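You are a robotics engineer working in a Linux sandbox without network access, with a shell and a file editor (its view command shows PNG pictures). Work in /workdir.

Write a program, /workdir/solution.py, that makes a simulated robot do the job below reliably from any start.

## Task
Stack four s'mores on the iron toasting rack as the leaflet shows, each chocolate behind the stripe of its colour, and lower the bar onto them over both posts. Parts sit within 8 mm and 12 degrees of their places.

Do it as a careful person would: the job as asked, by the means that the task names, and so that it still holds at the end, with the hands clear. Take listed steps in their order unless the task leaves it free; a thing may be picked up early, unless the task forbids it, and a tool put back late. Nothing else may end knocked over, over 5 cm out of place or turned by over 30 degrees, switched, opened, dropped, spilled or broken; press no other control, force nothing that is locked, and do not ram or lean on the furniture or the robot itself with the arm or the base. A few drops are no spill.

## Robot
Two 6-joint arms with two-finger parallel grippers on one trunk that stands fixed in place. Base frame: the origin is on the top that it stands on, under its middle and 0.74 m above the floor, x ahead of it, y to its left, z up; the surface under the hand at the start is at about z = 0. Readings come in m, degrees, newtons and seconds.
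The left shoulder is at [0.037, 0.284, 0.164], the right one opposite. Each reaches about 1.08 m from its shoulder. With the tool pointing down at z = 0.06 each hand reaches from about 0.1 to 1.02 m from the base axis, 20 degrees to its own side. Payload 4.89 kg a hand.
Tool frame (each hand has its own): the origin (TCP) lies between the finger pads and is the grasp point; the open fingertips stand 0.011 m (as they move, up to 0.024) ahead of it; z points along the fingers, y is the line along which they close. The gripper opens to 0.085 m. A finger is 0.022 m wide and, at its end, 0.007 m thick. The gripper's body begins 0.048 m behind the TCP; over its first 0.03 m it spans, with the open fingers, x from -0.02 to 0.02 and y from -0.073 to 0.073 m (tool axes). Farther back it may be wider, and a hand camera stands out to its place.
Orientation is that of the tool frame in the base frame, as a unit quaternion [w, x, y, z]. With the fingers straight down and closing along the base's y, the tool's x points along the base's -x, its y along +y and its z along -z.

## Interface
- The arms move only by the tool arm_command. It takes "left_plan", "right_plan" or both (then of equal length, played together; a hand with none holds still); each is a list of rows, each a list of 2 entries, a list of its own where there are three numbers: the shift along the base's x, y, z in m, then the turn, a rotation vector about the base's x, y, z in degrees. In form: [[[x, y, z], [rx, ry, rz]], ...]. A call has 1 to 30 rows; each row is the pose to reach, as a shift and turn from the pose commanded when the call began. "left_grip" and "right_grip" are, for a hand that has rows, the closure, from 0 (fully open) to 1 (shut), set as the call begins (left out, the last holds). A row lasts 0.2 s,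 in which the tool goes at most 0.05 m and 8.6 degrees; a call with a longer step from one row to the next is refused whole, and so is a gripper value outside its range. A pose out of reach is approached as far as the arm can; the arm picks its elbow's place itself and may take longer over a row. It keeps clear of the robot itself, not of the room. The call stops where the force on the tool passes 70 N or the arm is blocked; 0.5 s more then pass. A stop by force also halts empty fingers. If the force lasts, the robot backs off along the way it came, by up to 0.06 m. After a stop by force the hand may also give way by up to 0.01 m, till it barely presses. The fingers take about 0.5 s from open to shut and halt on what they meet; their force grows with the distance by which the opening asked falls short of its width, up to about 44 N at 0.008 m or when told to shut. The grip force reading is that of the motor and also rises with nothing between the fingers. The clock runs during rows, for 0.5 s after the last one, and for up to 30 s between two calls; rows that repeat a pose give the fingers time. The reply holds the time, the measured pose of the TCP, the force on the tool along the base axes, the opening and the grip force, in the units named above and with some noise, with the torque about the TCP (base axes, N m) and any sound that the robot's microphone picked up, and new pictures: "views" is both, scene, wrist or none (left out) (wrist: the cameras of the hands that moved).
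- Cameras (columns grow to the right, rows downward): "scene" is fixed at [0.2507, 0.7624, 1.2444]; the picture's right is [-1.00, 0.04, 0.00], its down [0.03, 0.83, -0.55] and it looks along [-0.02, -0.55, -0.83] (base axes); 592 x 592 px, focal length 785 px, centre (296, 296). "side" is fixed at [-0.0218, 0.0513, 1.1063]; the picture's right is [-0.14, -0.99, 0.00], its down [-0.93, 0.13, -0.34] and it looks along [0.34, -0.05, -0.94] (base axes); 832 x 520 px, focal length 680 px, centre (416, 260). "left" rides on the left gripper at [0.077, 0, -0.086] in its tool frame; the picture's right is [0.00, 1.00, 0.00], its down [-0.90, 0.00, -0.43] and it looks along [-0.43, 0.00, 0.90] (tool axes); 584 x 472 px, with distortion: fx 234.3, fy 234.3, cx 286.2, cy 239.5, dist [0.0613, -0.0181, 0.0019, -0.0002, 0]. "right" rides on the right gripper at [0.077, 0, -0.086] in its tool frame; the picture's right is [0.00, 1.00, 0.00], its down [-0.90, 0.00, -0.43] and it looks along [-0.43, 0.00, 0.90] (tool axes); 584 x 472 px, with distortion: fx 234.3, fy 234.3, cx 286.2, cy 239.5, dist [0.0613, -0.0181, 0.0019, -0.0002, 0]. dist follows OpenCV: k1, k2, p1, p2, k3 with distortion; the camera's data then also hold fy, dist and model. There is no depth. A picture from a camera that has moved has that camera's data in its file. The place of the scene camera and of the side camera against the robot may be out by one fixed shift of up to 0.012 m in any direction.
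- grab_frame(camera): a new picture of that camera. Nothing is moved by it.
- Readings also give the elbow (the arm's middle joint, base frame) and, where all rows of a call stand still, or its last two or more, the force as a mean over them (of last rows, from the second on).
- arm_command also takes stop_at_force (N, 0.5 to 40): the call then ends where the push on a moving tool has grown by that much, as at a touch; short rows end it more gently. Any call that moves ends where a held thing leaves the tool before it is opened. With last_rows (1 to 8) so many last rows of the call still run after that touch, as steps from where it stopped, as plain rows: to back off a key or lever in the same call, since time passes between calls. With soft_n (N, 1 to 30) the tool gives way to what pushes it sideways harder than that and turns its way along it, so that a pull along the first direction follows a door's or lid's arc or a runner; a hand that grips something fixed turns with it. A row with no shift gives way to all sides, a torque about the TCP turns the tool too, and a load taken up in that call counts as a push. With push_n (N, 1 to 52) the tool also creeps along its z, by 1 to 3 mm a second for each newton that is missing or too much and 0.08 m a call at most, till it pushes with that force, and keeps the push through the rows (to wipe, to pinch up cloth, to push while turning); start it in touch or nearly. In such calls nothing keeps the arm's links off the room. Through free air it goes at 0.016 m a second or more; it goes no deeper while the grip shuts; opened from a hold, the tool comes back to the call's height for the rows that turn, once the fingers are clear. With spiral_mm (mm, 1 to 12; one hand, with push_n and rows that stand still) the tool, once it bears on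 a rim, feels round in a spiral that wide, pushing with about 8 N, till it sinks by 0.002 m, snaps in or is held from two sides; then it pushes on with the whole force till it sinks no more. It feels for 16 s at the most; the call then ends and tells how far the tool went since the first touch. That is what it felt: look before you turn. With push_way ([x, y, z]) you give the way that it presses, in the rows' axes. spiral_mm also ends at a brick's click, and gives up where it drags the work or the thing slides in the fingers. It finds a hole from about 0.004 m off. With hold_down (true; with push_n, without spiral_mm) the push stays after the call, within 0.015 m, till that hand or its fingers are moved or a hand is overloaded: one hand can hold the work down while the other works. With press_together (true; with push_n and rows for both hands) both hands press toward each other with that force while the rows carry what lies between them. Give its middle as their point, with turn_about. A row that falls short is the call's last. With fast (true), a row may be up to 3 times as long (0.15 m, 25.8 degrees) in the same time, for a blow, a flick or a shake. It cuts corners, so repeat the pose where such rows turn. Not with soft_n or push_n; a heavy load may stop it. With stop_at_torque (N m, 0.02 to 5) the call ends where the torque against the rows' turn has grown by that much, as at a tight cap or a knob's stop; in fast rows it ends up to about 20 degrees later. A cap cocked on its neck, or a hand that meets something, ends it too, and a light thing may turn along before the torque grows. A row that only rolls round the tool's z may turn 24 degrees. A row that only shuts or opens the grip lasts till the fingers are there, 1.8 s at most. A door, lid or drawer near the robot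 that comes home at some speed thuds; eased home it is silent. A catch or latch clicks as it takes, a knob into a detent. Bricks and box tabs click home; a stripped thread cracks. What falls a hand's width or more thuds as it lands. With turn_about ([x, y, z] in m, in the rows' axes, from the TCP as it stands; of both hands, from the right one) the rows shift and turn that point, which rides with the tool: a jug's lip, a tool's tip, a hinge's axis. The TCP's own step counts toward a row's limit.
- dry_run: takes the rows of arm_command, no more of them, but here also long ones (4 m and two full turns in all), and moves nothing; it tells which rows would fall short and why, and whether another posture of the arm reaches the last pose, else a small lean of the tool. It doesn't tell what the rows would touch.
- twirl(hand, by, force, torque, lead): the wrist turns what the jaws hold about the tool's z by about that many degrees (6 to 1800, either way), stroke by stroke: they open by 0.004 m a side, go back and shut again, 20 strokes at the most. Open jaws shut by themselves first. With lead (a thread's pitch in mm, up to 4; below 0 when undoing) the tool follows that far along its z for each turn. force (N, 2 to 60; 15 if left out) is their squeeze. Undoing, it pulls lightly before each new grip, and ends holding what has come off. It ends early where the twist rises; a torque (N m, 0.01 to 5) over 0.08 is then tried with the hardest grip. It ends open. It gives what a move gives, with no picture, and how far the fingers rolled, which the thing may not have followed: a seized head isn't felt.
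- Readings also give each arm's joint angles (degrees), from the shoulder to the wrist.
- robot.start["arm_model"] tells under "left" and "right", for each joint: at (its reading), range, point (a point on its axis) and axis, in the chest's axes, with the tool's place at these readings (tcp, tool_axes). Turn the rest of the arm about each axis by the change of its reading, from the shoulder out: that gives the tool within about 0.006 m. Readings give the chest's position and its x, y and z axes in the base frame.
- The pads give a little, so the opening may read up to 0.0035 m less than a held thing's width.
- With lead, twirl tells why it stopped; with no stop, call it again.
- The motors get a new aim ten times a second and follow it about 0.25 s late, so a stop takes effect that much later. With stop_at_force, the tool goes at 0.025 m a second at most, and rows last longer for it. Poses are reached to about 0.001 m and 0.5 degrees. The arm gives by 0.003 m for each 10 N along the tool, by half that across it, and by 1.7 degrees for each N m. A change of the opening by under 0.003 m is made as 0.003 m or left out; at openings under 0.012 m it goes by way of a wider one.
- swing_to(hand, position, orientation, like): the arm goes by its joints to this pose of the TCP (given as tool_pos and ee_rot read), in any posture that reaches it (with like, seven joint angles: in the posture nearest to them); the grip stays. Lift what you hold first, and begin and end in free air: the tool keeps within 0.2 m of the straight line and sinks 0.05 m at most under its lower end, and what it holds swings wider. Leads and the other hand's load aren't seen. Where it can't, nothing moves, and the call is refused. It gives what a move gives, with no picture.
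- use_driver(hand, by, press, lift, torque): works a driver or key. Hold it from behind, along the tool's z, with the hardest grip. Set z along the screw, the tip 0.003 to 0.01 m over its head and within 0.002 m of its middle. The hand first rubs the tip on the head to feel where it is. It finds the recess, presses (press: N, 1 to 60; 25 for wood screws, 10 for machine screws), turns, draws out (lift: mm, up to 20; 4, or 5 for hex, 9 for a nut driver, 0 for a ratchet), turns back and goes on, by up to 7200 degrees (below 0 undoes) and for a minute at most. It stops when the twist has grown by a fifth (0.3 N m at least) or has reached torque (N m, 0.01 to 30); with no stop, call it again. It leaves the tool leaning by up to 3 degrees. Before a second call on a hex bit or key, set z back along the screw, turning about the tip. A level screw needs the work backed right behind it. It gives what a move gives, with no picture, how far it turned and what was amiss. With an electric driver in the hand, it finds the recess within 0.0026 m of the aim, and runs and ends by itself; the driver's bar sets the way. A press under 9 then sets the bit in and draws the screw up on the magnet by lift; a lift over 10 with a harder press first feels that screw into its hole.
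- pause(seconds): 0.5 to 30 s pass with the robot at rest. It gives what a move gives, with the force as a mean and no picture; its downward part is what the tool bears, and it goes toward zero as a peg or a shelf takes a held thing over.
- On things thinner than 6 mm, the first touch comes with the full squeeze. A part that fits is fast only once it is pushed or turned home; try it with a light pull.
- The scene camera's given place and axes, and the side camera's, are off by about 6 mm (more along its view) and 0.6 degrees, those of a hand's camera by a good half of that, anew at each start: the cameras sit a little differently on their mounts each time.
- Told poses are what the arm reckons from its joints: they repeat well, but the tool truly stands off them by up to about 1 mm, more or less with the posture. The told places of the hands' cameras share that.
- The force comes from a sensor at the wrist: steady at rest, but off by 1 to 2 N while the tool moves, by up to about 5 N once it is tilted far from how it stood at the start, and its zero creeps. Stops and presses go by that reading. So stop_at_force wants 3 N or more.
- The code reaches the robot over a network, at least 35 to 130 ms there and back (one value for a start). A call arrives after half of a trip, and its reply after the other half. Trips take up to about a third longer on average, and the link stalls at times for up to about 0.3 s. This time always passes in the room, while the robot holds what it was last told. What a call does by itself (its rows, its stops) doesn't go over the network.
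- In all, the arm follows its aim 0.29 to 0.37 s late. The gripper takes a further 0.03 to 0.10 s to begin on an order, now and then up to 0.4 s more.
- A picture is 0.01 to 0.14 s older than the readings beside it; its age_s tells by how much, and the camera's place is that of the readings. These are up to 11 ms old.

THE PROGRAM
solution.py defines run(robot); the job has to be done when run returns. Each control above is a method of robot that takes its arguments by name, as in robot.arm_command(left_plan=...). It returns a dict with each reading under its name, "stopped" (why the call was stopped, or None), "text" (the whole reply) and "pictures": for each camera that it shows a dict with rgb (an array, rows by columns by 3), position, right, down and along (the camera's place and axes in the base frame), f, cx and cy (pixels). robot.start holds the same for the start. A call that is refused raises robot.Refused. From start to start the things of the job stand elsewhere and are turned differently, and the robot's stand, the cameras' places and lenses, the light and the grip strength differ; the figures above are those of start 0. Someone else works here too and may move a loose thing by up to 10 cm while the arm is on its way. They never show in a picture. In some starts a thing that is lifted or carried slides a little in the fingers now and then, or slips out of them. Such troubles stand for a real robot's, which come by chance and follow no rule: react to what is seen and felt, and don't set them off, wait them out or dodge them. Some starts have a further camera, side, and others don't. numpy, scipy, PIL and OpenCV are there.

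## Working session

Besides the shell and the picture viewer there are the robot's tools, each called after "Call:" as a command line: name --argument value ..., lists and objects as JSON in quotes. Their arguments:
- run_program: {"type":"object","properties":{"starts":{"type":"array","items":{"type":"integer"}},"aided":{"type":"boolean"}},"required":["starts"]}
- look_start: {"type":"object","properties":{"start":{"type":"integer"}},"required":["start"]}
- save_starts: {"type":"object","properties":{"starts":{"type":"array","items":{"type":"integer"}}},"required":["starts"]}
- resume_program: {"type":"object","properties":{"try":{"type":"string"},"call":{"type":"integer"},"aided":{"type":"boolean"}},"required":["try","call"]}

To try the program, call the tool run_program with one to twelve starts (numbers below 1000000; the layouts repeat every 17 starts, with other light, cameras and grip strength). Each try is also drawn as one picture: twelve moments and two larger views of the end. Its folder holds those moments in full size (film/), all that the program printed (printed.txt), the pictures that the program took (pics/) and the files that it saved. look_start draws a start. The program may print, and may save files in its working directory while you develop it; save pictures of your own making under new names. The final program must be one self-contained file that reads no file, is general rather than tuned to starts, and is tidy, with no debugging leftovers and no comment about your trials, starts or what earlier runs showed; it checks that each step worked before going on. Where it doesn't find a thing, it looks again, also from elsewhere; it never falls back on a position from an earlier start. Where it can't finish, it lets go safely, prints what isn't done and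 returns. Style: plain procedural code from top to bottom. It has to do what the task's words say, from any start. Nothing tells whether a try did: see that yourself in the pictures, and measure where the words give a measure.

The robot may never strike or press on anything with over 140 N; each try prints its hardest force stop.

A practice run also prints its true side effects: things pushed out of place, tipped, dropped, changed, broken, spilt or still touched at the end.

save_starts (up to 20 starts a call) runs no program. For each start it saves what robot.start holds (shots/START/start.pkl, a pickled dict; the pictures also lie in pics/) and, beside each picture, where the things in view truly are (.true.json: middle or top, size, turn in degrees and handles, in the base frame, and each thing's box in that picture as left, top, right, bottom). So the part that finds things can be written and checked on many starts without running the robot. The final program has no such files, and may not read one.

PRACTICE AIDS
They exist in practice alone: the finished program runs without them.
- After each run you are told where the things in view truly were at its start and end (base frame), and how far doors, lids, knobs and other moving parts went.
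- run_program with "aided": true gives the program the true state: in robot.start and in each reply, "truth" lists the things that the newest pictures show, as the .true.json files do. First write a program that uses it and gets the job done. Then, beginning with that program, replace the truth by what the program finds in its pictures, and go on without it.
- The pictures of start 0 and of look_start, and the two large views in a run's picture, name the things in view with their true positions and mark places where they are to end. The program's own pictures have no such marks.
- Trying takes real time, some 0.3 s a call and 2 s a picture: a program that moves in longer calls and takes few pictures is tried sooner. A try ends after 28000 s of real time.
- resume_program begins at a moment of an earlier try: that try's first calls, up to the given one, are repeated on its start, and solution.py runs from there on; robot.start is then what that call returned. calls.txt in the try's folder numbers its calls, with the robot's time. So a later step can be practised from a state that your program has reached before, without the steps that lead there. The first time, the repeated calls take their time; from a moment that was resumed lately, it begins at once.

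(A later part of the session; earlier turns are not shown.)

View /workdir/v/side0.png

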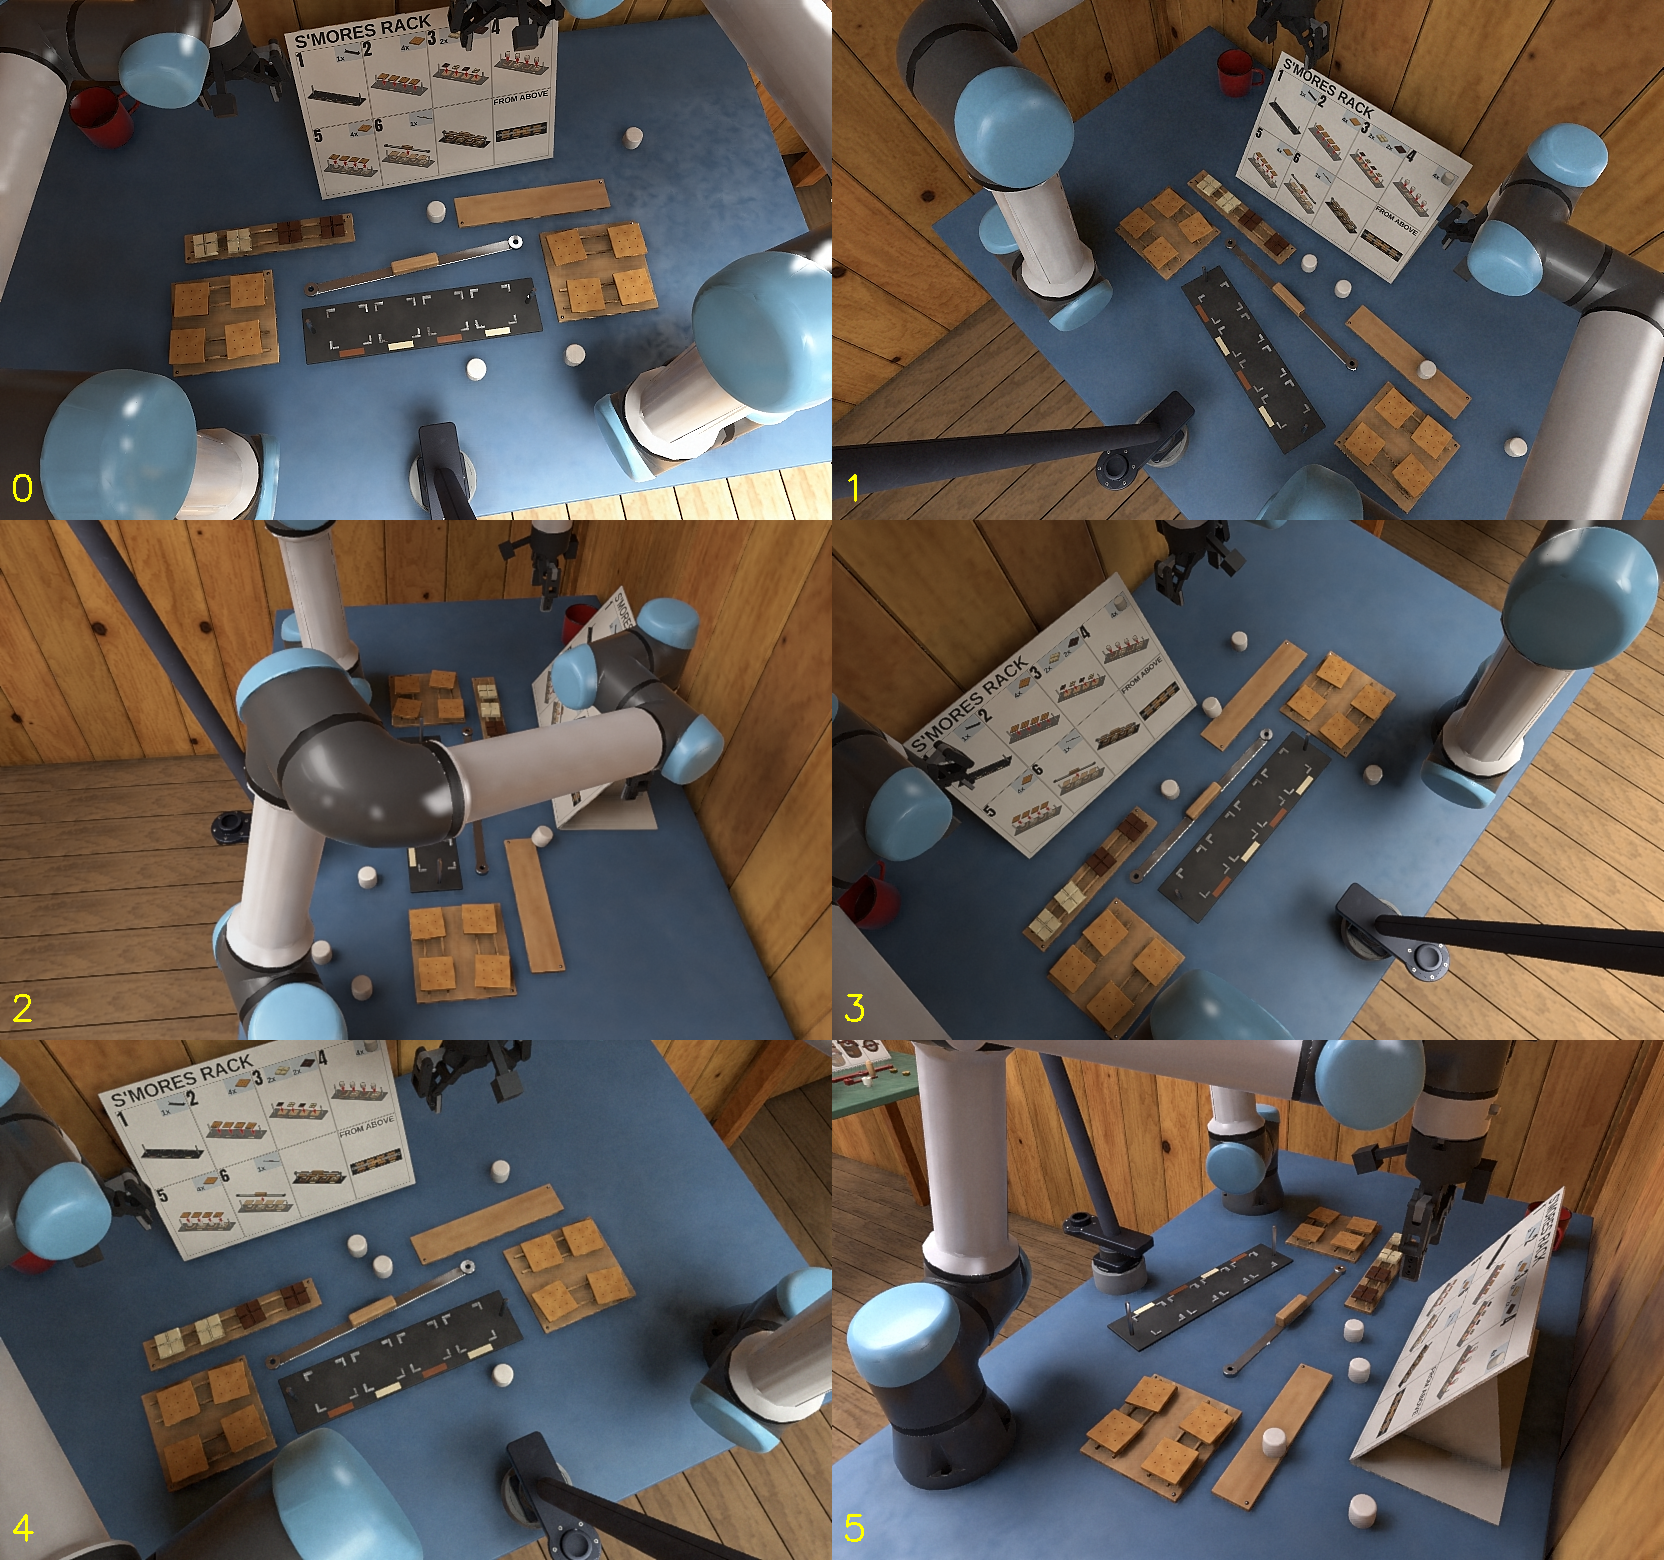

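View /workdir/v/side1.png

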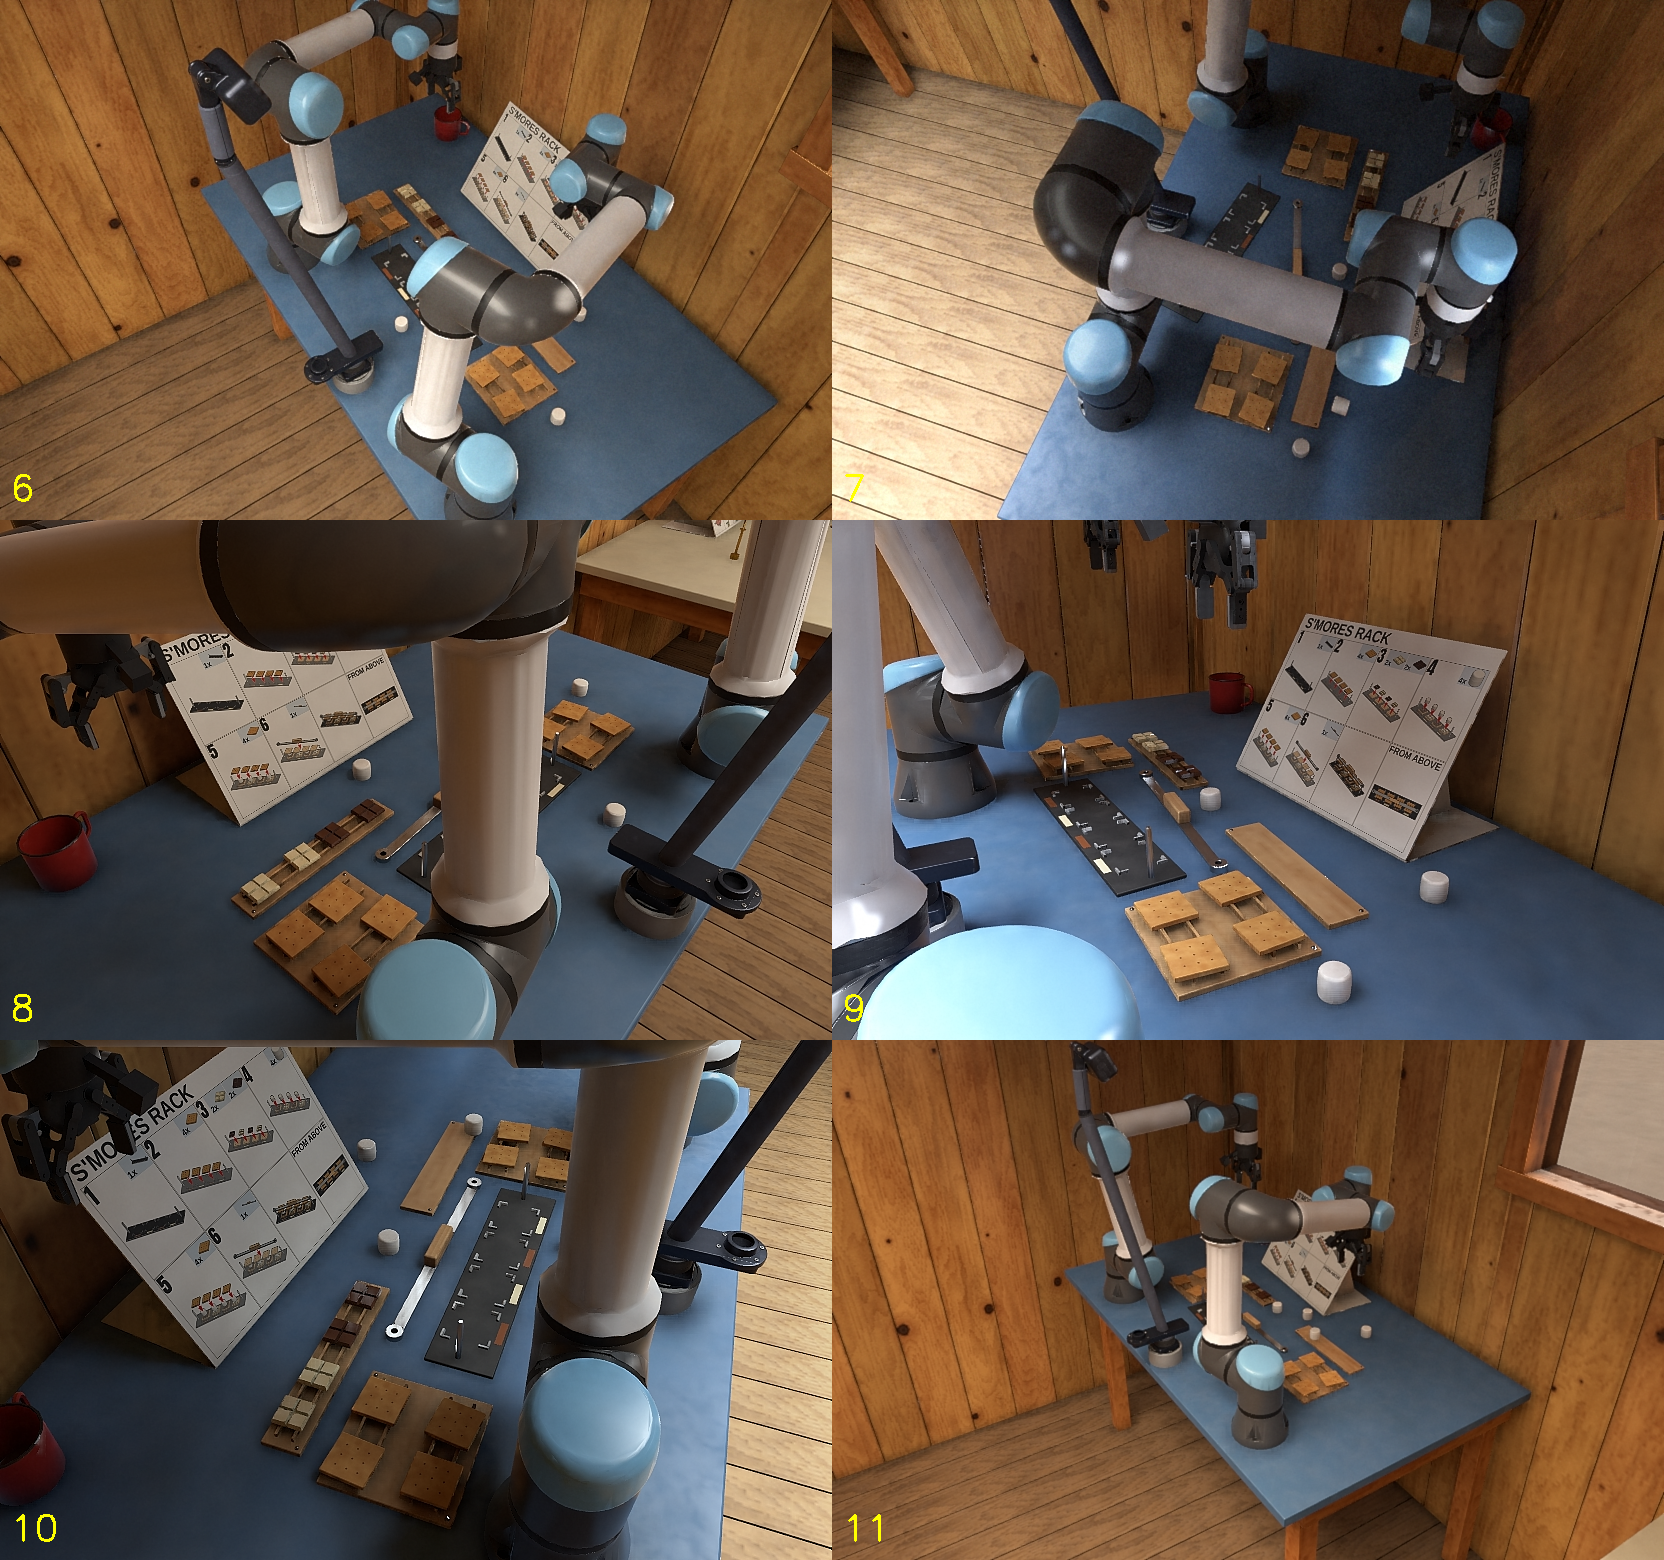

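View /workdir/v/side2.png

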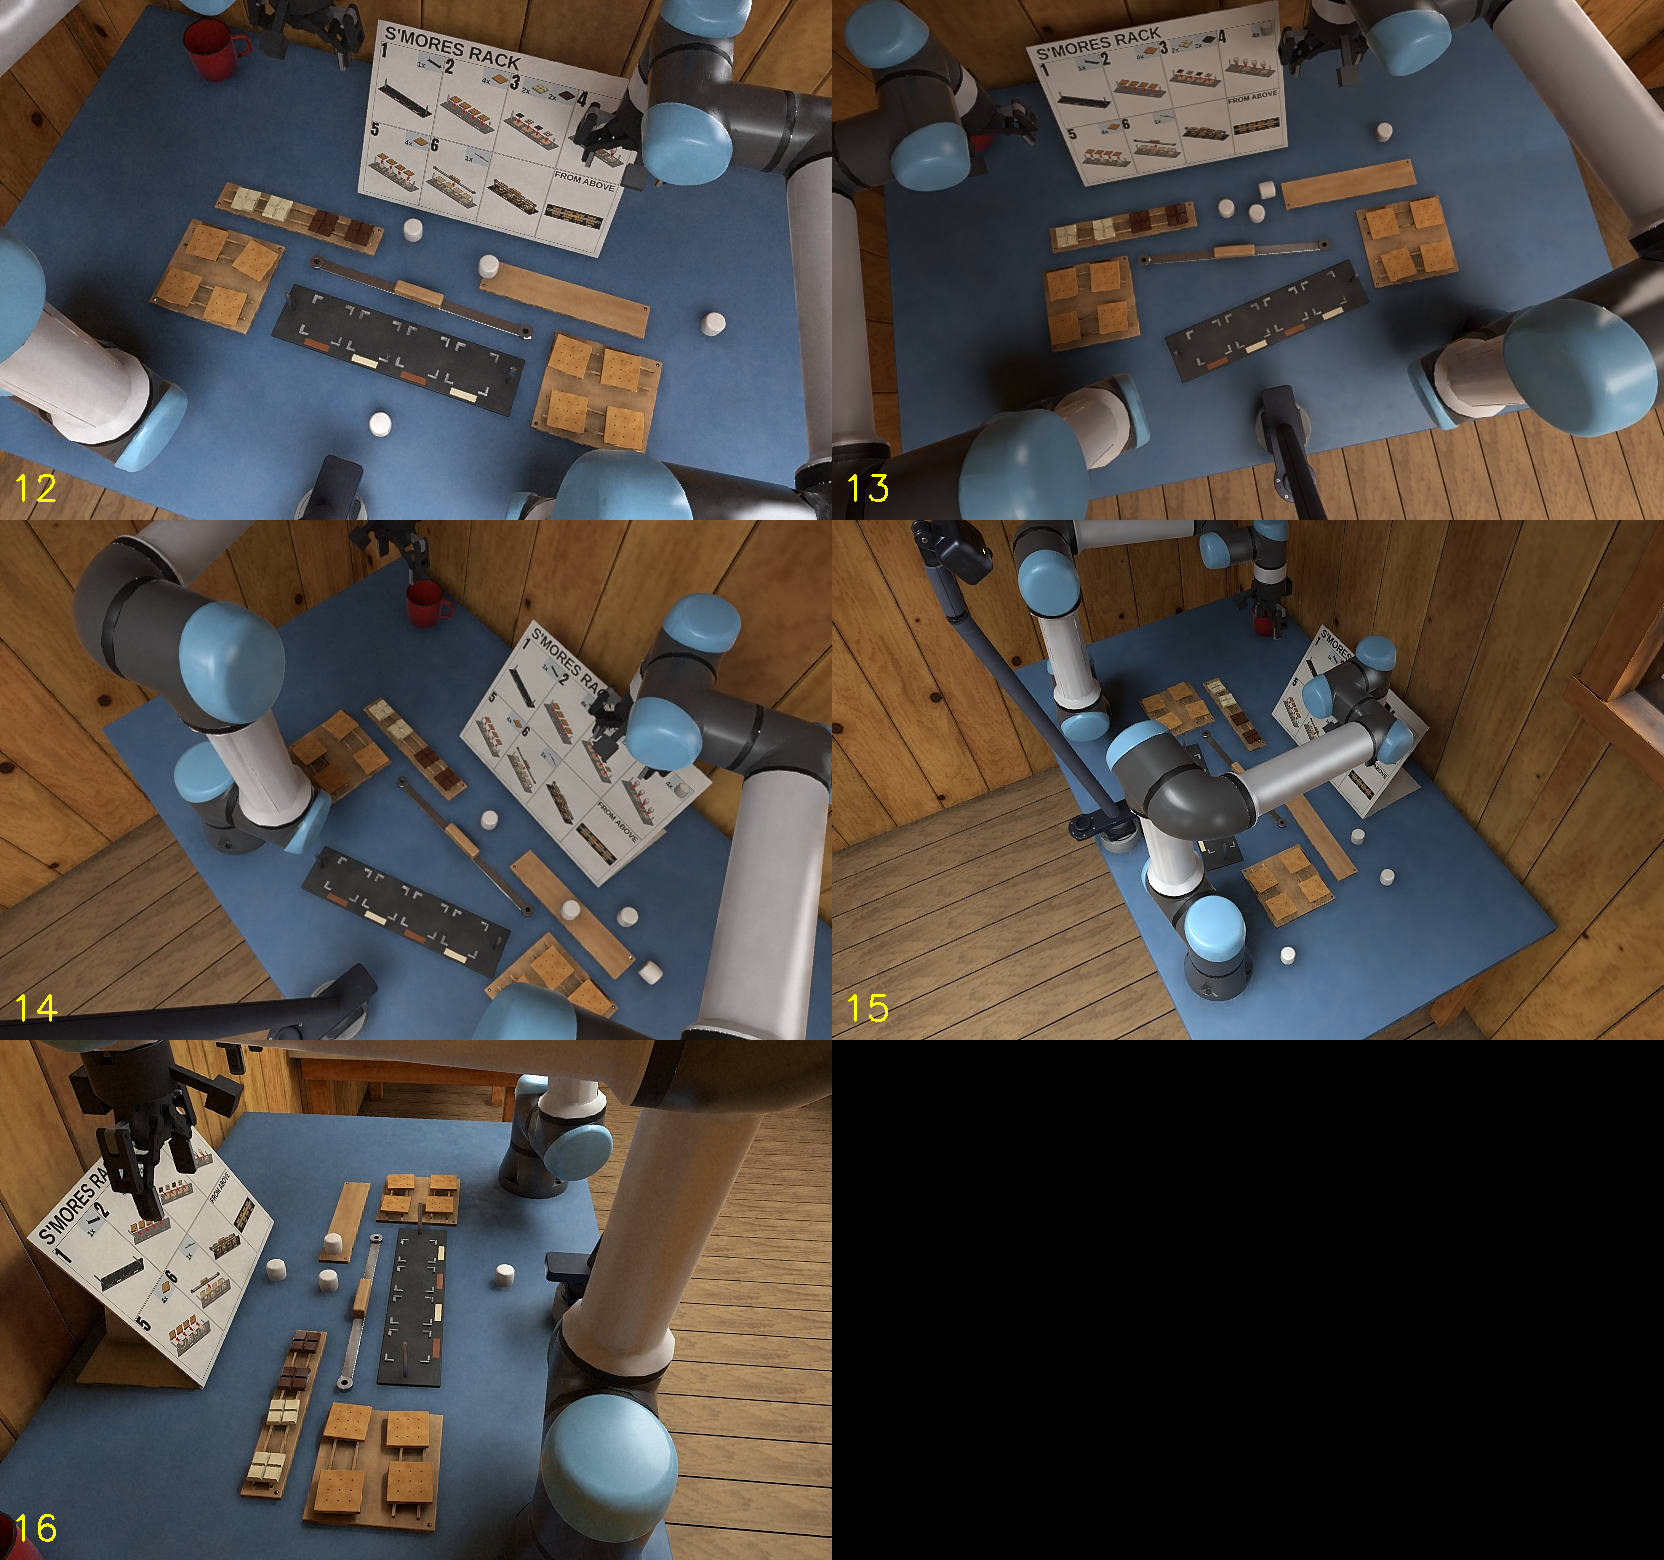

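```bash
cd /workdir; python3 - <<'E'
import json,glob,pickle
for s in range(17):
    th={}
    for f in glob.glob(f'shots/{s}/pics/*.true.json'):
        for t in json.load(open(f))['things']:
            th[(t['name'],tuple(t['centre']))]=t
    print('==',s)
    import collections
    by=collections.defaultdict(list)
    for (n,c),t in sorted(th.items()): by[n].append(t)
    for n,l in by.items():
        if 'graham' in n or 'choc' in n:
            print('  ',n[:6],len(l),' '.join(f"({t['centre'][0]:.2f},{t['centre'][1]:.2f},{t['yaw']:.0f})" for t in l))
        else:
            print('  ',n,len(l),' '.join(f"({t['centre'][0]:.3f},{t['centre'][1]:.3f},{t['centre'][2]:.3f},y{t['yaw']:.0f},t{t['tilt']})" for t in l))
E
python3 -c "
import cv2
a=cv2.imread('/workdir/shots/12/pics/000_side.png')[10:270,340:650]
b=cv2.imread('/workdir/shots/10/pics/000_side.png')[0:330,60:380]
c=cv2.imread('/workdir/shots/9/pics/000_side.png')[90:350,390:700]
import numpy as np
cv2.imwrite('/workdir/v/a.png',np.hstack([cv2.resize(x,(int(x.shape[1]*800/x.shape[0]),800),interpolation=cv2.INTER_CUBIC) for x in (a,c)]))"
```

```text
== 0
   graham 8 (0.25,-0.28,-93) (0.26,-0.36,-88) (0.26,0.28,-88) (0.26,0.37,-94) (0.34,-0.37,-88) (0.34,0.36,-94) (0.34,-0.27,-84) (0.34,0.27,-92)
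   iron toasting rack 1 (0.254,-0.007,0.038,y-90,t0)
   marshmallow 3 (0.158,-0.080,0.015,y146,t0) (0.438,-0.060,0.015,y-95,t0) (0.530,-0.433,0.015,y53,t0)
   milk c 2 (0.43,0.12,-90) (0.43,0.19,-90)
   white  2 (0.43,0.28,-89) (0.43,0.34,-87)
== 1
   graham 8 (0.25,0.28,-93) (0.25,-0.27,-88) (0.26,0.37,-89) (0.27,-0.37,-96) (0.34,-0.27,-92) (0.34,0.27,-99) (0.34,0.36,-89) (0.35,-0.35,-88)
   iron toasting rack 1 (0.229,-0.002,0.038,y-103,t0)
   marshmallow 3 (0.441,-0.471,0.015,y-35,t0) (0.451,0.042,0.015,y-178,t0) (0.457,-0.046,0.015,y-160,t0)
   milk c 2 (0.43,0.12,-90) (0.44,0.20,-86)
   white  2 (0.43,0.27,-90) (0.44,0.33,-87)
== 2
   graham 8 (0.25,-0.17,-87) (0.25,0.37,-106) (0.25,-0.26,-91) (0.26,0.45,-91) (0.33,-0.17,-94) (0.34,0.46,-104) (0.34,-0.26,-97) (0.35,0.36,-94)
   iron toasting rack 1 (0.270,0.100,0.038,y-90,t0)
   marshmallow 3 (0.068,-0.205,0.015,y-129,t0) (0.149,-0.064,0.015,y167,t0) (0.476,-0.002,0.019,y17,t22)
   milk c 2 (0.43,0.24,-87) (0.43,0.29,-90)
   white  2 (0.43,0.35,-94) (0.44,0.41,-91)
== 3
   graham 8 (0.25,-0.35,-90) (0.25,0.27,-93) (0.26,-0.26,-95) (0.26,0.36,-94) (0.34,-0.36,-85) (0.34,-0.27,-92) (0.35,0.28,-96) (0.35,0.36,-90)
   iron toasting rack 1 (0.283,-0.019,0.038,y-90,t0)
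   marshmallow 3 (0.158,-0.230,0.015,y74,t0) (0.430,0.025,0.015,y9,t0) (0.477,-0.150,0.019,y-174,t21)
   milk c 2 (0.43,0.12,-90) (0.44,0.20,-94)
   white  2 (0.43,0.28,-95) (0.43,0.34,-90)
== 4
   graham 8 (0.25,-0.26,-98) (0.25,0.46,-91) (0.26,-0.17,-84) (0.26,0.37,-86) (0.34,0.36,-96) (0.34,0.45,-91) (0.34,-0.26,-95) (0.34,-0.18,-93)
   iron toasting rack 1 (0.270,0.100,0.038,y-90,t0)
   marshmallow 3 (0.180,-0.033,0.015,y34,t0) (0.427,0.069,0.015,y0,t0) (0.479,0.094,0.015,y-25,t0)
   milk c 2 (0.43,0.30,-85) (0.43,0.22,-90)
   white  2 (0.43,0.37,-90) (0.44,0.43,-91)
== 5
   graham 8 (0.25,-0.31,-94) (0.25,-0.23,-83) (0.25,0.41,-97) (0.25,0.32,-88) (0.34,0.33,-92) (0.34,-0.31,-89) (0.34,0.41,-87) (0.35,-0.23,-95)
   iron toasting rack 1 (0.167,0.051,0.038,y-105,t0)
   marshmallow 3 (0.448,-0.219,0.023,y-20,t0) (0.455,0.063,0.015,y36,t0) (0.497,-0.023,0.015,y50,t0)
   milk c 2 (0.43,0.17,-90) (0.43,0.24,-90)
   white  2 (0.43,0.32,-90) (0.43,0.39,-90)
== 6
   graham 8 (0.25,-0.17,-86) (0.25,0.46,-90) (0.26,-0.27,-98) (0.26,0.36,-80) (0.33,-0.24,-93) (0.34,-0.16,-84) (0.34,0.36,-87) (0.35,0.45,-93)
   iron toasting rack 1 (0.266,0.097,0.038,y-91,t0)
   marshmallow 3 (0.170,0.054,0.015,y-43,t0) (0.426,0.110,0.015,y-178,t0) (0.560,-0.164,0.015,y5,t0)
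   milk c 2 (0.43,0.22,-90) (0.43,0.29,-90)
   white  2 (0.43,0.37,-90) (0.43,0.44,-90)
== 7
   graham 8 (0.25,-0.28,-82) (0.25,0.28,-91) (0.25,0.35,-94) (0.26,-0.37,-88) (0.33,0.36,-87) (0.34,-0.37,-97) (0.34,-0.28,-97) (0.34,0.27,-85)
   iron toasting rack 1 (0.152,-0.021,0.038,y78,t0)
   marshmallow 3 (0.421,-0.009,0.015,y14,t0) (0.479,-0.017,0.015,y51,t0) (0.494,-0.310,0.016,y87,t90)
   milk c 2 (0.43,0.14,-87) (0.43,0.19,-90)
   white  2 (0.43,0.33,-89) (0.43,0.27,-90)
== 8
   graham 8 (0.25,0.36,-95) (0.25,-0.36,-99) (0.26,-0.26,-97) (0.26,0.26,-87) (0.34,0.28,-89) (0.34,0.36,-91) (0.34,-0.36,-82) (0.34,-0.27,-92)
   iron toasting rack 1 (0.274,-0.017,0.038,y-90,t0)
   marshmallow 3 (0.127,-0.133,0.015,y-29,t0) (0.370,-0.454,0.015,y86,t0) (0.450,-0.144,0.023,y14,t0)
   milk c 2 (0.43,0.12,-90) (0.44,0.20,-90)
   white  2 (0.43,0.34,-90) (0.44,0.26,-94)
== 9
   graham 8 (0.25,-0.17,-95) (0.25,0.56,-85) (0.25,-0.07,-88) (0.26,0.47,-79) (0.33,-0.16,-85) (0.34,0.55,-84) (0.34,-0.06,-84) (0.35,0.46,-91)
   iron toasting rack 1 (0.251,0.204,0.038,y-86,t0)
   marshmallow 3 (0.353,-0.256,0.015,y-74,t0) (0.426,0.199,0.015,y13,t0) (0.556,-0.164,0.015,y-90,t0)
   milk c 2 (0.43,0.40,-86) (0.43,0.32,-90)
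   white  2 (0.43,0.54,-90) (0.43,0.48,-90)
== 10
   graham 8 (0.20,-0.21,-85) (0.20,0.33,-97) (0.20,0.41,-91) (0.21,-0.31,-94) (0.29,-0.30,-81) (0.29,-0.22,-83) (0.29,0.33,-92) (0.30,0.42,-95)
   iron toasting rack 1 (0.226,0.043,0.038,y-90,t0)
   marshmallow 3 (0.133,-0.050,0.015,y167,t0) (0.363,-0.291,0.023,y-31,t0) (0.394,0.052,0.015,y76,t0)
   milk c 2 (0.39,0.17,-90) (0.39,0.24,-90)
   white  2 (0.39,0.32,-90) (0.39,0.38,-89)
== 11
   graham 8 (0.25,0.37,-99) (0.25,-0.36,-91) (0.26,0.27,-80) (0.26,-0.26,-93) (0.34,-0.36,-102) (0.34,0.37,-85) (0.34,0.27,-92) (0.34,-0.26,-92)
   iron toasting rack 1 (0.226,0.019,0.038,y-94,t0)
   marshmallow 3 (0.432,0.038,0.015,y130,t0) (0.434,-0.164,0.023,y-119,t0) (0.491,-0.050,0.015,y29,t0)
   milk c 2 (0.43,0.19,-90) (0.44,0.13,-87)
   white  2 (0.43,0.25,-87) (0.44,0.33,-95)
== 12
   graham 8 (0.25,0.28,-86) (0.25,-0.28,-85) (0.25,0.36,-91) (0.26,-0.36,-84) (0.33,0.26,-102) (0.34,-0.26,-94) (0.34,0.35,-88) (0.34,-0.34,-86)
   iron toasting rack 1 (0.271,-0.002,0.038,y-91,t0)
   marshmallow 3 (0.148,-0.018,0.015,y-73,t0) (0.441,-0.100,0.023,y8,t0) (0.469,0.038,0.015,y-144,t0)
   milk c 2 (0.43,0.18,-93) (0.43,0.12,-90)
   white  2 (0.43,0.32,-87) (0.43,0.27,-90)
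== 13
   graham 8 (0.25,-0.36,-91) (0.25,-0.28,-82) (0.26,0.37,-88) (0.26,0.27,-93) (0.34,-0.27,-88) (0.34,0.28,-94) (0.34,0.36,-89) (0.34,-0.36,-90)
   iron toasting rack 1 (0.198,-0.014,0.038,y-78,t0)
   marshmallow 3 (0.407,-0.035,0.015,y101,t0) (0.429,0.022,0.015,y21,t0) (0.525,-0.323,0.015,y119,t0)
   milk c 2 (0.43,0.12,-90) (0.43,0.19,-90)
   white  2 (0.43,0.27,-90) (0.43,0.34,-90)
== 14
   graham 8 (0.25,-0.26,-91) (0.25,0.37,-88) (0.26,-0.18,-96) (0.26,0.46,-86) (0.33,-0.18,-92) (0.34,-0.26,-90) (0.34,0.36,-92) (0.34,0.47,-82)
   iron toasting rack 1 (0.199,0.070,0.038,y-65,t0)
   marshmallow 3 (0.430,-0.129,0.023,y-62,t0) (0.440,0.099,0.015,y108,t0) (0.505,-0.204,0.015,y16,t0)
   milk c 2 (0.43,0.22,-90) (0.43,0.29,-92)
   white  2 (0.43,0.38,-89) (0.43,0.44,-90)
== 15
   graham 8 (0.25,-0.28,-86) (0.25,0.36,-94) (0.25,-0.36,-90) (0.26,0.28,-82) (0.33,0.37,-87) (0.34,-0.27,-89) (0.34,-0.36,-89) (0.34,0.28,-95)
   iron toasting rack 1 (0.221,-0.007,0.038,y-99,t0)
   marshmallow 3 (0.205,-0.473,0.015,y-43,t0) (0.460,-0.021,0.015,y-20,t0) (0.512,-0.286,0.015,y91,t0)
   milk c 2 (0.43,0.12,-90) (0.43,0.19,-90)
   white  2 (0.43,0.33,-86) (0.44,0.27,-95)
== 16
   graham 8 (0.25,-0.36,-87) (0.25,0.34,-86) (0.26,-0.28,-87) (0.26,0.27,-86) (0.34,0.36,-87) (0.34,-0.36,-83) (0.34,-0.27,-92) (0.34,0.26,-93)
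   iron toasting rack 1 (0.277,-0.016,0.038,y-88,t0)
   marshmallow 3 (0.128,-0.071,0.015,y-124,t0) (0.430,-0.029,0.015,y33,t0) (0.527,-0.050,0.015,y-118,t0)
   milk c 2 (0.43,0.12,-90) (0.43,0.19,-90)
   white  2 (0.43,0.34,-90) (0.44,0.25,-84)
```

View /workdir/v/a.png

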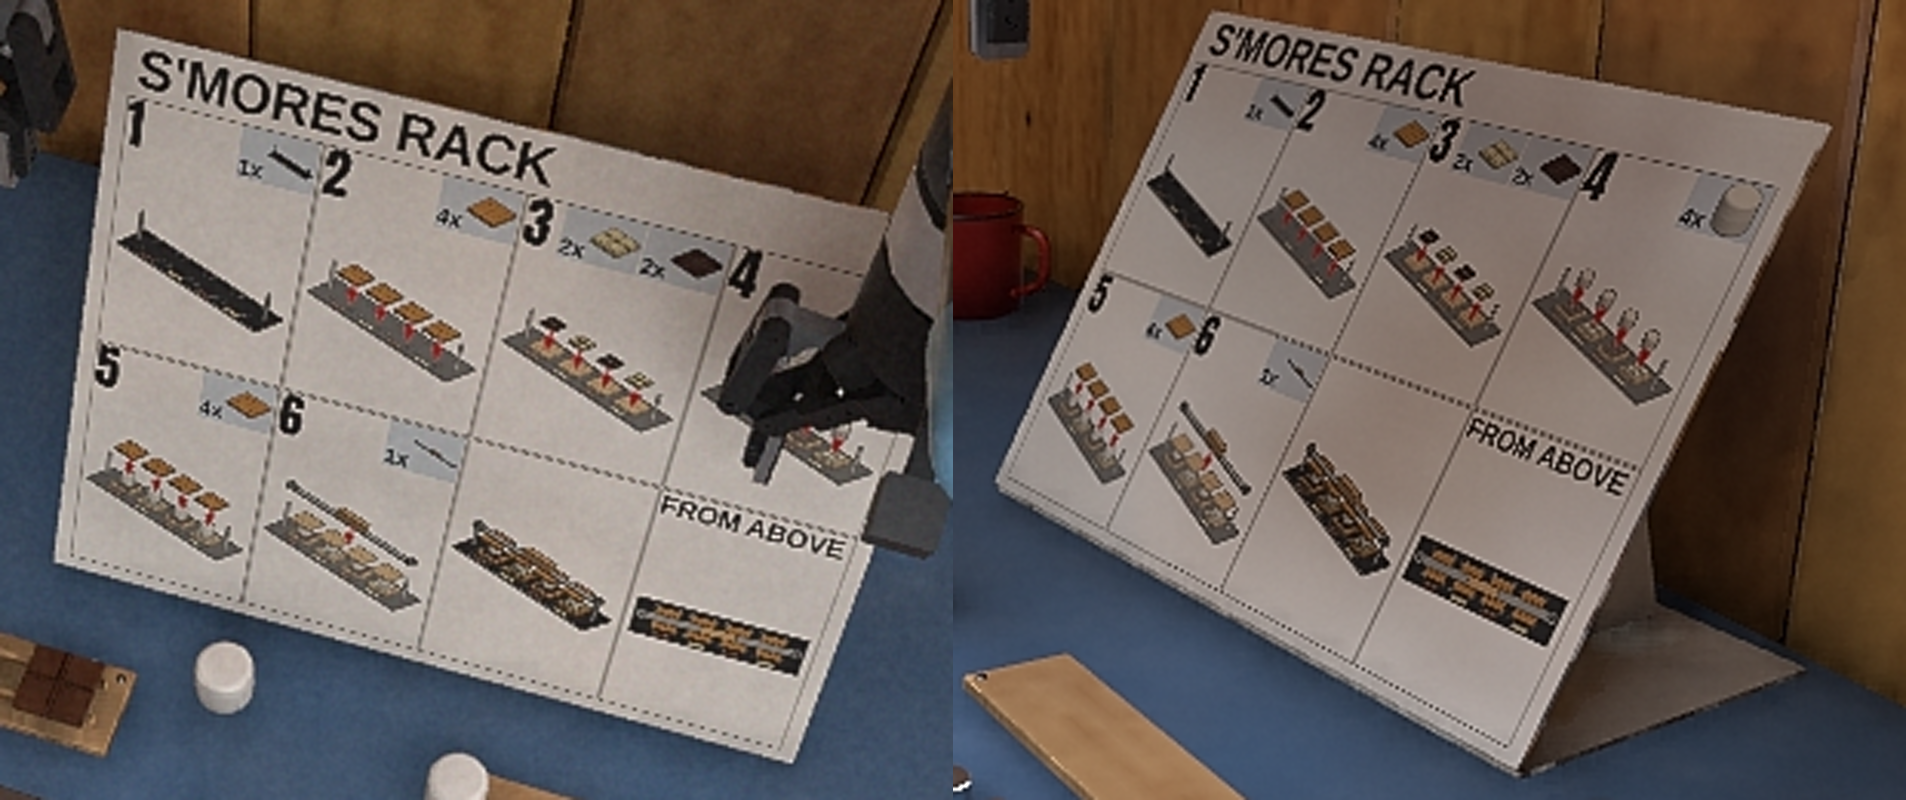

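```bash
cd /workdir; cat > solution.py <<'E'
import numpy as np, pickle, time, os
from scipy.spatial.transform import Rotation as Rot
S={}
LOG=[]
def R_of(q): return Rot.from_quat([q[1],q[2],q[3],q[0]])
def down(yaw,tilt=0): return Rot.from_euler('z',yaw,degrees=True)*Rot.from_euler('y',180+tilt,degrees=True)
def rows_to(h,p,R):
    p0=np.array(S[h+'_tool_pos']); R0=R_of(S[h+'_ee_rot'])
    d=np.array(p)-p0; rv=(R*R0.inv()).as_rotvec(degrees=True)
    n=int(max(1,np.ceil(np.linalg.norm(d)/0.045),np.ceil(np.linalg.norm(rv)/8)))
    return [[list(d*k/n),list(rv*k/n)] for k in range(1,n+1)]
def go(robot,h,p,R,**kw):
    rows=rows_to(h,p,R); rows.append(rows[-1])
    r=robot.arm_command(**{h+'_plan':rows},**kw); S.update(r)
    print('go',h,p,'->',r[h+'_tool_pos'],r[h+'_ee_rot'],r['t'],r['stopped'],r[h+'_joint angles'])
    return r
def snap(robot,h):
    r=robot.grab_frame(camera=h)
    LOG.append((h,{k:v for k,v in S.items() if k.startswith(h)},r))
    return r
def run(robot):
    S.update(robot.start)
    print([m for m in dir(robot) if not m.startswith('_')])
    print(os.getcwd())
    r=go(robot,'right',[0.45,-0.35,0.3],down(0)); print(r['text'])
    r=snap(robot,'right'); print({k:v for k,v in r.items() if k!='pictures'})
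    go(robot,'left',[0.38,0.0,0.25],down(0)); snap(robot,'left')
    go(robot,'left',[0.36,0.0,0.12],down(0)); snap(robot,'left')
    go(robot,'left',[0.32,0.12,0.10],down(0)); snap(robot,'left')
    go(robot,'left',[0.32,-0.12,0.10],down(0)); snap(robot,'left')
    go(robot,'left',[0.254,0.10,0.11],down(90)); snap(robot,'left')
    go(robot,'left',[0.254,0.04,0.04],down(90)); snap(robot,'left')
    go(robot,'left',[0.254,0.04,0.11],down(90))
    go(robot,'left',[0.345,0.16,0.11],down(90))
    go(robot,'left',[0.345,0.16,0.04],down(90)); snap(robot,'left')
    go(robot,'left',[0.345,0.0,0.06],down(90)); snap(robot,'left')
    go(robot,'left',[0.435,0.2,0.11],down(90))
    go(robot,'left',[0.435,0.2,0.06],down(90)); snap(robot,'left')
    go(robot,'left',[0.34,0.3,0.11],down(90)); snap(robot,'left')
    for yaw in (90,0,-90):
      for p in ([0.25,0.37,0.035],[0.25,0.28,0.035],[0.2,0.41,0.035],[0.25,-0.37,0.035]):
        r=robot.dry_run(left_plan=[rows_to('left',p,down(yaw))[-1]])
        print(yaw,p,r)
    pickle.dump(LOG,open('log.pkl','wb'))
E
```

```text
(no output)
```

Call:
run_program --starts '[0]' --aided true

```text
start 0: the program ran to its end; ended at 26 s after 37 calls; force stops 0; side effects: none; picture: runs/002_start0/film.png
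truly, at the start (base frame, m): iron toasting rack middle [0.254, -0.007, 0.038], turned -90.0 degrees; graham cracker middle [0.341, 0.271, 0.018], turned -92.0 degrees; graham cracker middle [0.338, 0.362, 0.018], turned -94.0 degrees; graham cracker middle [0.26, 0.283, 0.018], turned -88.0 degrees; graham cracker middle [0.261, 0.372, 0.018], turned -94.0 degrees; graham cracker middle [0.34, -0.267, 0.018], turned -84.0 degrees; graham cracker middle [0.337, -0.372, 0.018], turned -88.0 degrees; graham cracker middle [0.253, -0.28, 0.018], turned -93.0 degrees; graham cracker middle [0.255, -0.362, 0.018], turned -88.0 degrees; milk chocolate square middle [0.435, 0.12, 0.019], turned -90.0 degrees; white chocolate square middle [0.432, 0.28, 0.019], turned -89.0 degrees; milk chocolate square middle [0.435, 0.193, 0.019], turned -90.0 degrees; white chocolate square middle [0.433, 0.336, 0.019], turned -87.0 degrees; marshmallow middle [0.158, -0.08, 0.015], turned 146.0 degrees; marshmallow middle [0.438, -0.06, 0.015], turned -95.0 degrees; marshmallow middle [0.53, -0.433, 0.015], turned 53.0 degrees
truly, at the end (base frame, m): iron toasting rack middle [0.254, -0.007, 0.038], turned -90.0 degrees; graham cracker middle [0.341, 0.271, 0.018], turned -92.0 degrees; graham cracker middle [0.338, 0.362, 0.018], turned -94.0 degrees; graham cracker middle [0.26, 0.283, 0.018], turned -88.0 degrees; graham cracker middle [0.261, 0.372, 0.018], turned -94.0 degrees; graham cracker middle [0.34, -0.267, 0.018], turned -84.0 degrees; graham cracker middle [0.337, -0.372, 0.018], turned -88.0 degrees; graham cracker middle [0.253, -0.28, 0.018], turned -93.0 degrees; graham cracker middle [0.255, -0.362, 0.018], turned -88.0 degrees; milk chocolate square middle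 [0.435, 0.12, 0.019], turned -90.0 degrees; white chocolate square middle [0.432, 0.28, 0.019], turned -89.0 degrees; milk chocolate square middle [0.435, 0.193, 0.019], turned -90.0 degrees; white chocolate square middle [0.433, 0.336, 0.019], turned -87.0 degrees; marshmallow middle [0.158, -0.08, 0.015], turned 146.0 degrees; marshmallow middle [0.438, -0.06, 0.015], turned -95.0 degrees; marshmallow middle [0.53, -0.433, 0.015], turned 53.0 degrees
pictures': {}}
-90 [0.25, -0.37, 0.035] {'stopped': None, 'text': 'every row is in reach', 'every row is in reach': '', 'truth': [{'name': 'iron toasting rack', 'centre': [0.254, -0.007, 0.038], 'size': [0.39, 0.094, 0.075], 'yaw': -90.0, 'tilt': 0, 'foot_top_z': [0.0, 0.075]}, {'name': 'graham cracker', 'centre': [0.341, 0.271, 0.018], 'size': [0.056, 0.056, 0.006], 'yaw': -92.0, 'tilt': 0, 'foot_top_z': [0.015, 0.022]}, {'name': 'graham cracker', 'centre': [0.338, 0.362, 0.018], 'size': [0.056, 0.056, 0.006], 'yaw': -94.0, 'tilt': 0, 'foot_top_z': [0.015, 0.022]}, {'name': 'graham cracker', 'centre': [0.26, 0.283, 0.018], 'size': [0.056, 0.056, 0.006], 'yaw': -88.0, 'tilt': 0, 'foot_top_z': [0.015, 0.022]}, {'name': 'graham cracker', 'centre': [0.261, 0.372, 0.018], 'size': [0.056, 0.056, 0.006], 'yaw': -94.0, 'tilt': 0, 'foot_top_z': [0.015, 0.022]}, {'name': 'graham cracker', 'centre': [0.34, -0.267, 0.018], 'size': [0.056, 0.056, 0.006], 'yaw': -84.0, 'tilt': 0, 'foot_top_z': [0.015, 0.022]}, {'name': 'graham cracker', 'centre': [0.337, -0.372, 0.018], 'size': [0.056, 0.056, 0.006], 'yaw': -88.0, 'tilt': 0, 'foot_top_z': [0.015, 0.022]}, {'name': 'graham cracker', 'centre': [0.253, -0.28, 0.018], 'size': [0.056, 0.056, 0.006], 'yaw': -93.0, 'tilt': 0, 'foot_top_z': [0.015, 0.022]}, {'name': 'graham cracker', 'centre':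 [0.255, -0.362, 0.018], 'size': [0.056, 0.056, 0.006], 'yaw': -88.0, 'tilt': 0, 'foot_top_z': [0.015, 0.022]}, {'name': 'milk chocolate square', 'centre': [0.435, 0.12, 0.019], 'size': [0.04, 0.04, 0.007], 'yaw': -90.0, 'tilt': 0, 'foot_top_z': [0.015, 0.022]}, {'name': 'white chocolate square', 'centre': [0.432, 0.28, 0.019], 'size': [0.04, 0.04, 0.007], 'yaw': -89.0, 'tilt': 0, 'foot_top_z': [0.015, 0.022]}, {'name': 'milk chocolate square', 'centre': [0.435, 0.193, 0.019], 'size': [0.04, 0.04, 0.007], 'yaw': -90.0, 'tilt': 0, 'foot_top_z': [0.015, 0.022]}, {'name': 'white chocolate square', 'centre': [0.433, 0.336, 0.019], 'size': [0.04, 0.04, 0.007], 'yaw': -87.0, 'tilt': 0, 'foot_top_z': [0.015, 0.022]}, {'name': 'marshmallow', 'centre': [0.158, -0.08, 0.015], 'size': [0.032, 0.032, 0.03], 'yaw': 146.0, 'tilt': 0, 'foot_top_z': [0.0, 0.03]}, {'name': 'marshmallow', 'centre': [0.438, -0.06, 0.015], 'size': [0.032, 0.032, 0.03], 'yaw': -95.0, 'tilt': 0, 'foot_top_z': [0.0, 0.03]}, {'name': 'marshmallow', 'centre': [0.53, -0.433, 0.015], 'size': [0.032, 0.032, 0.03], 'yaw': 53.0, 'tilt': 0, 'foot_top_z': [0.0, 0.03]}], 'pictures': {}}
```

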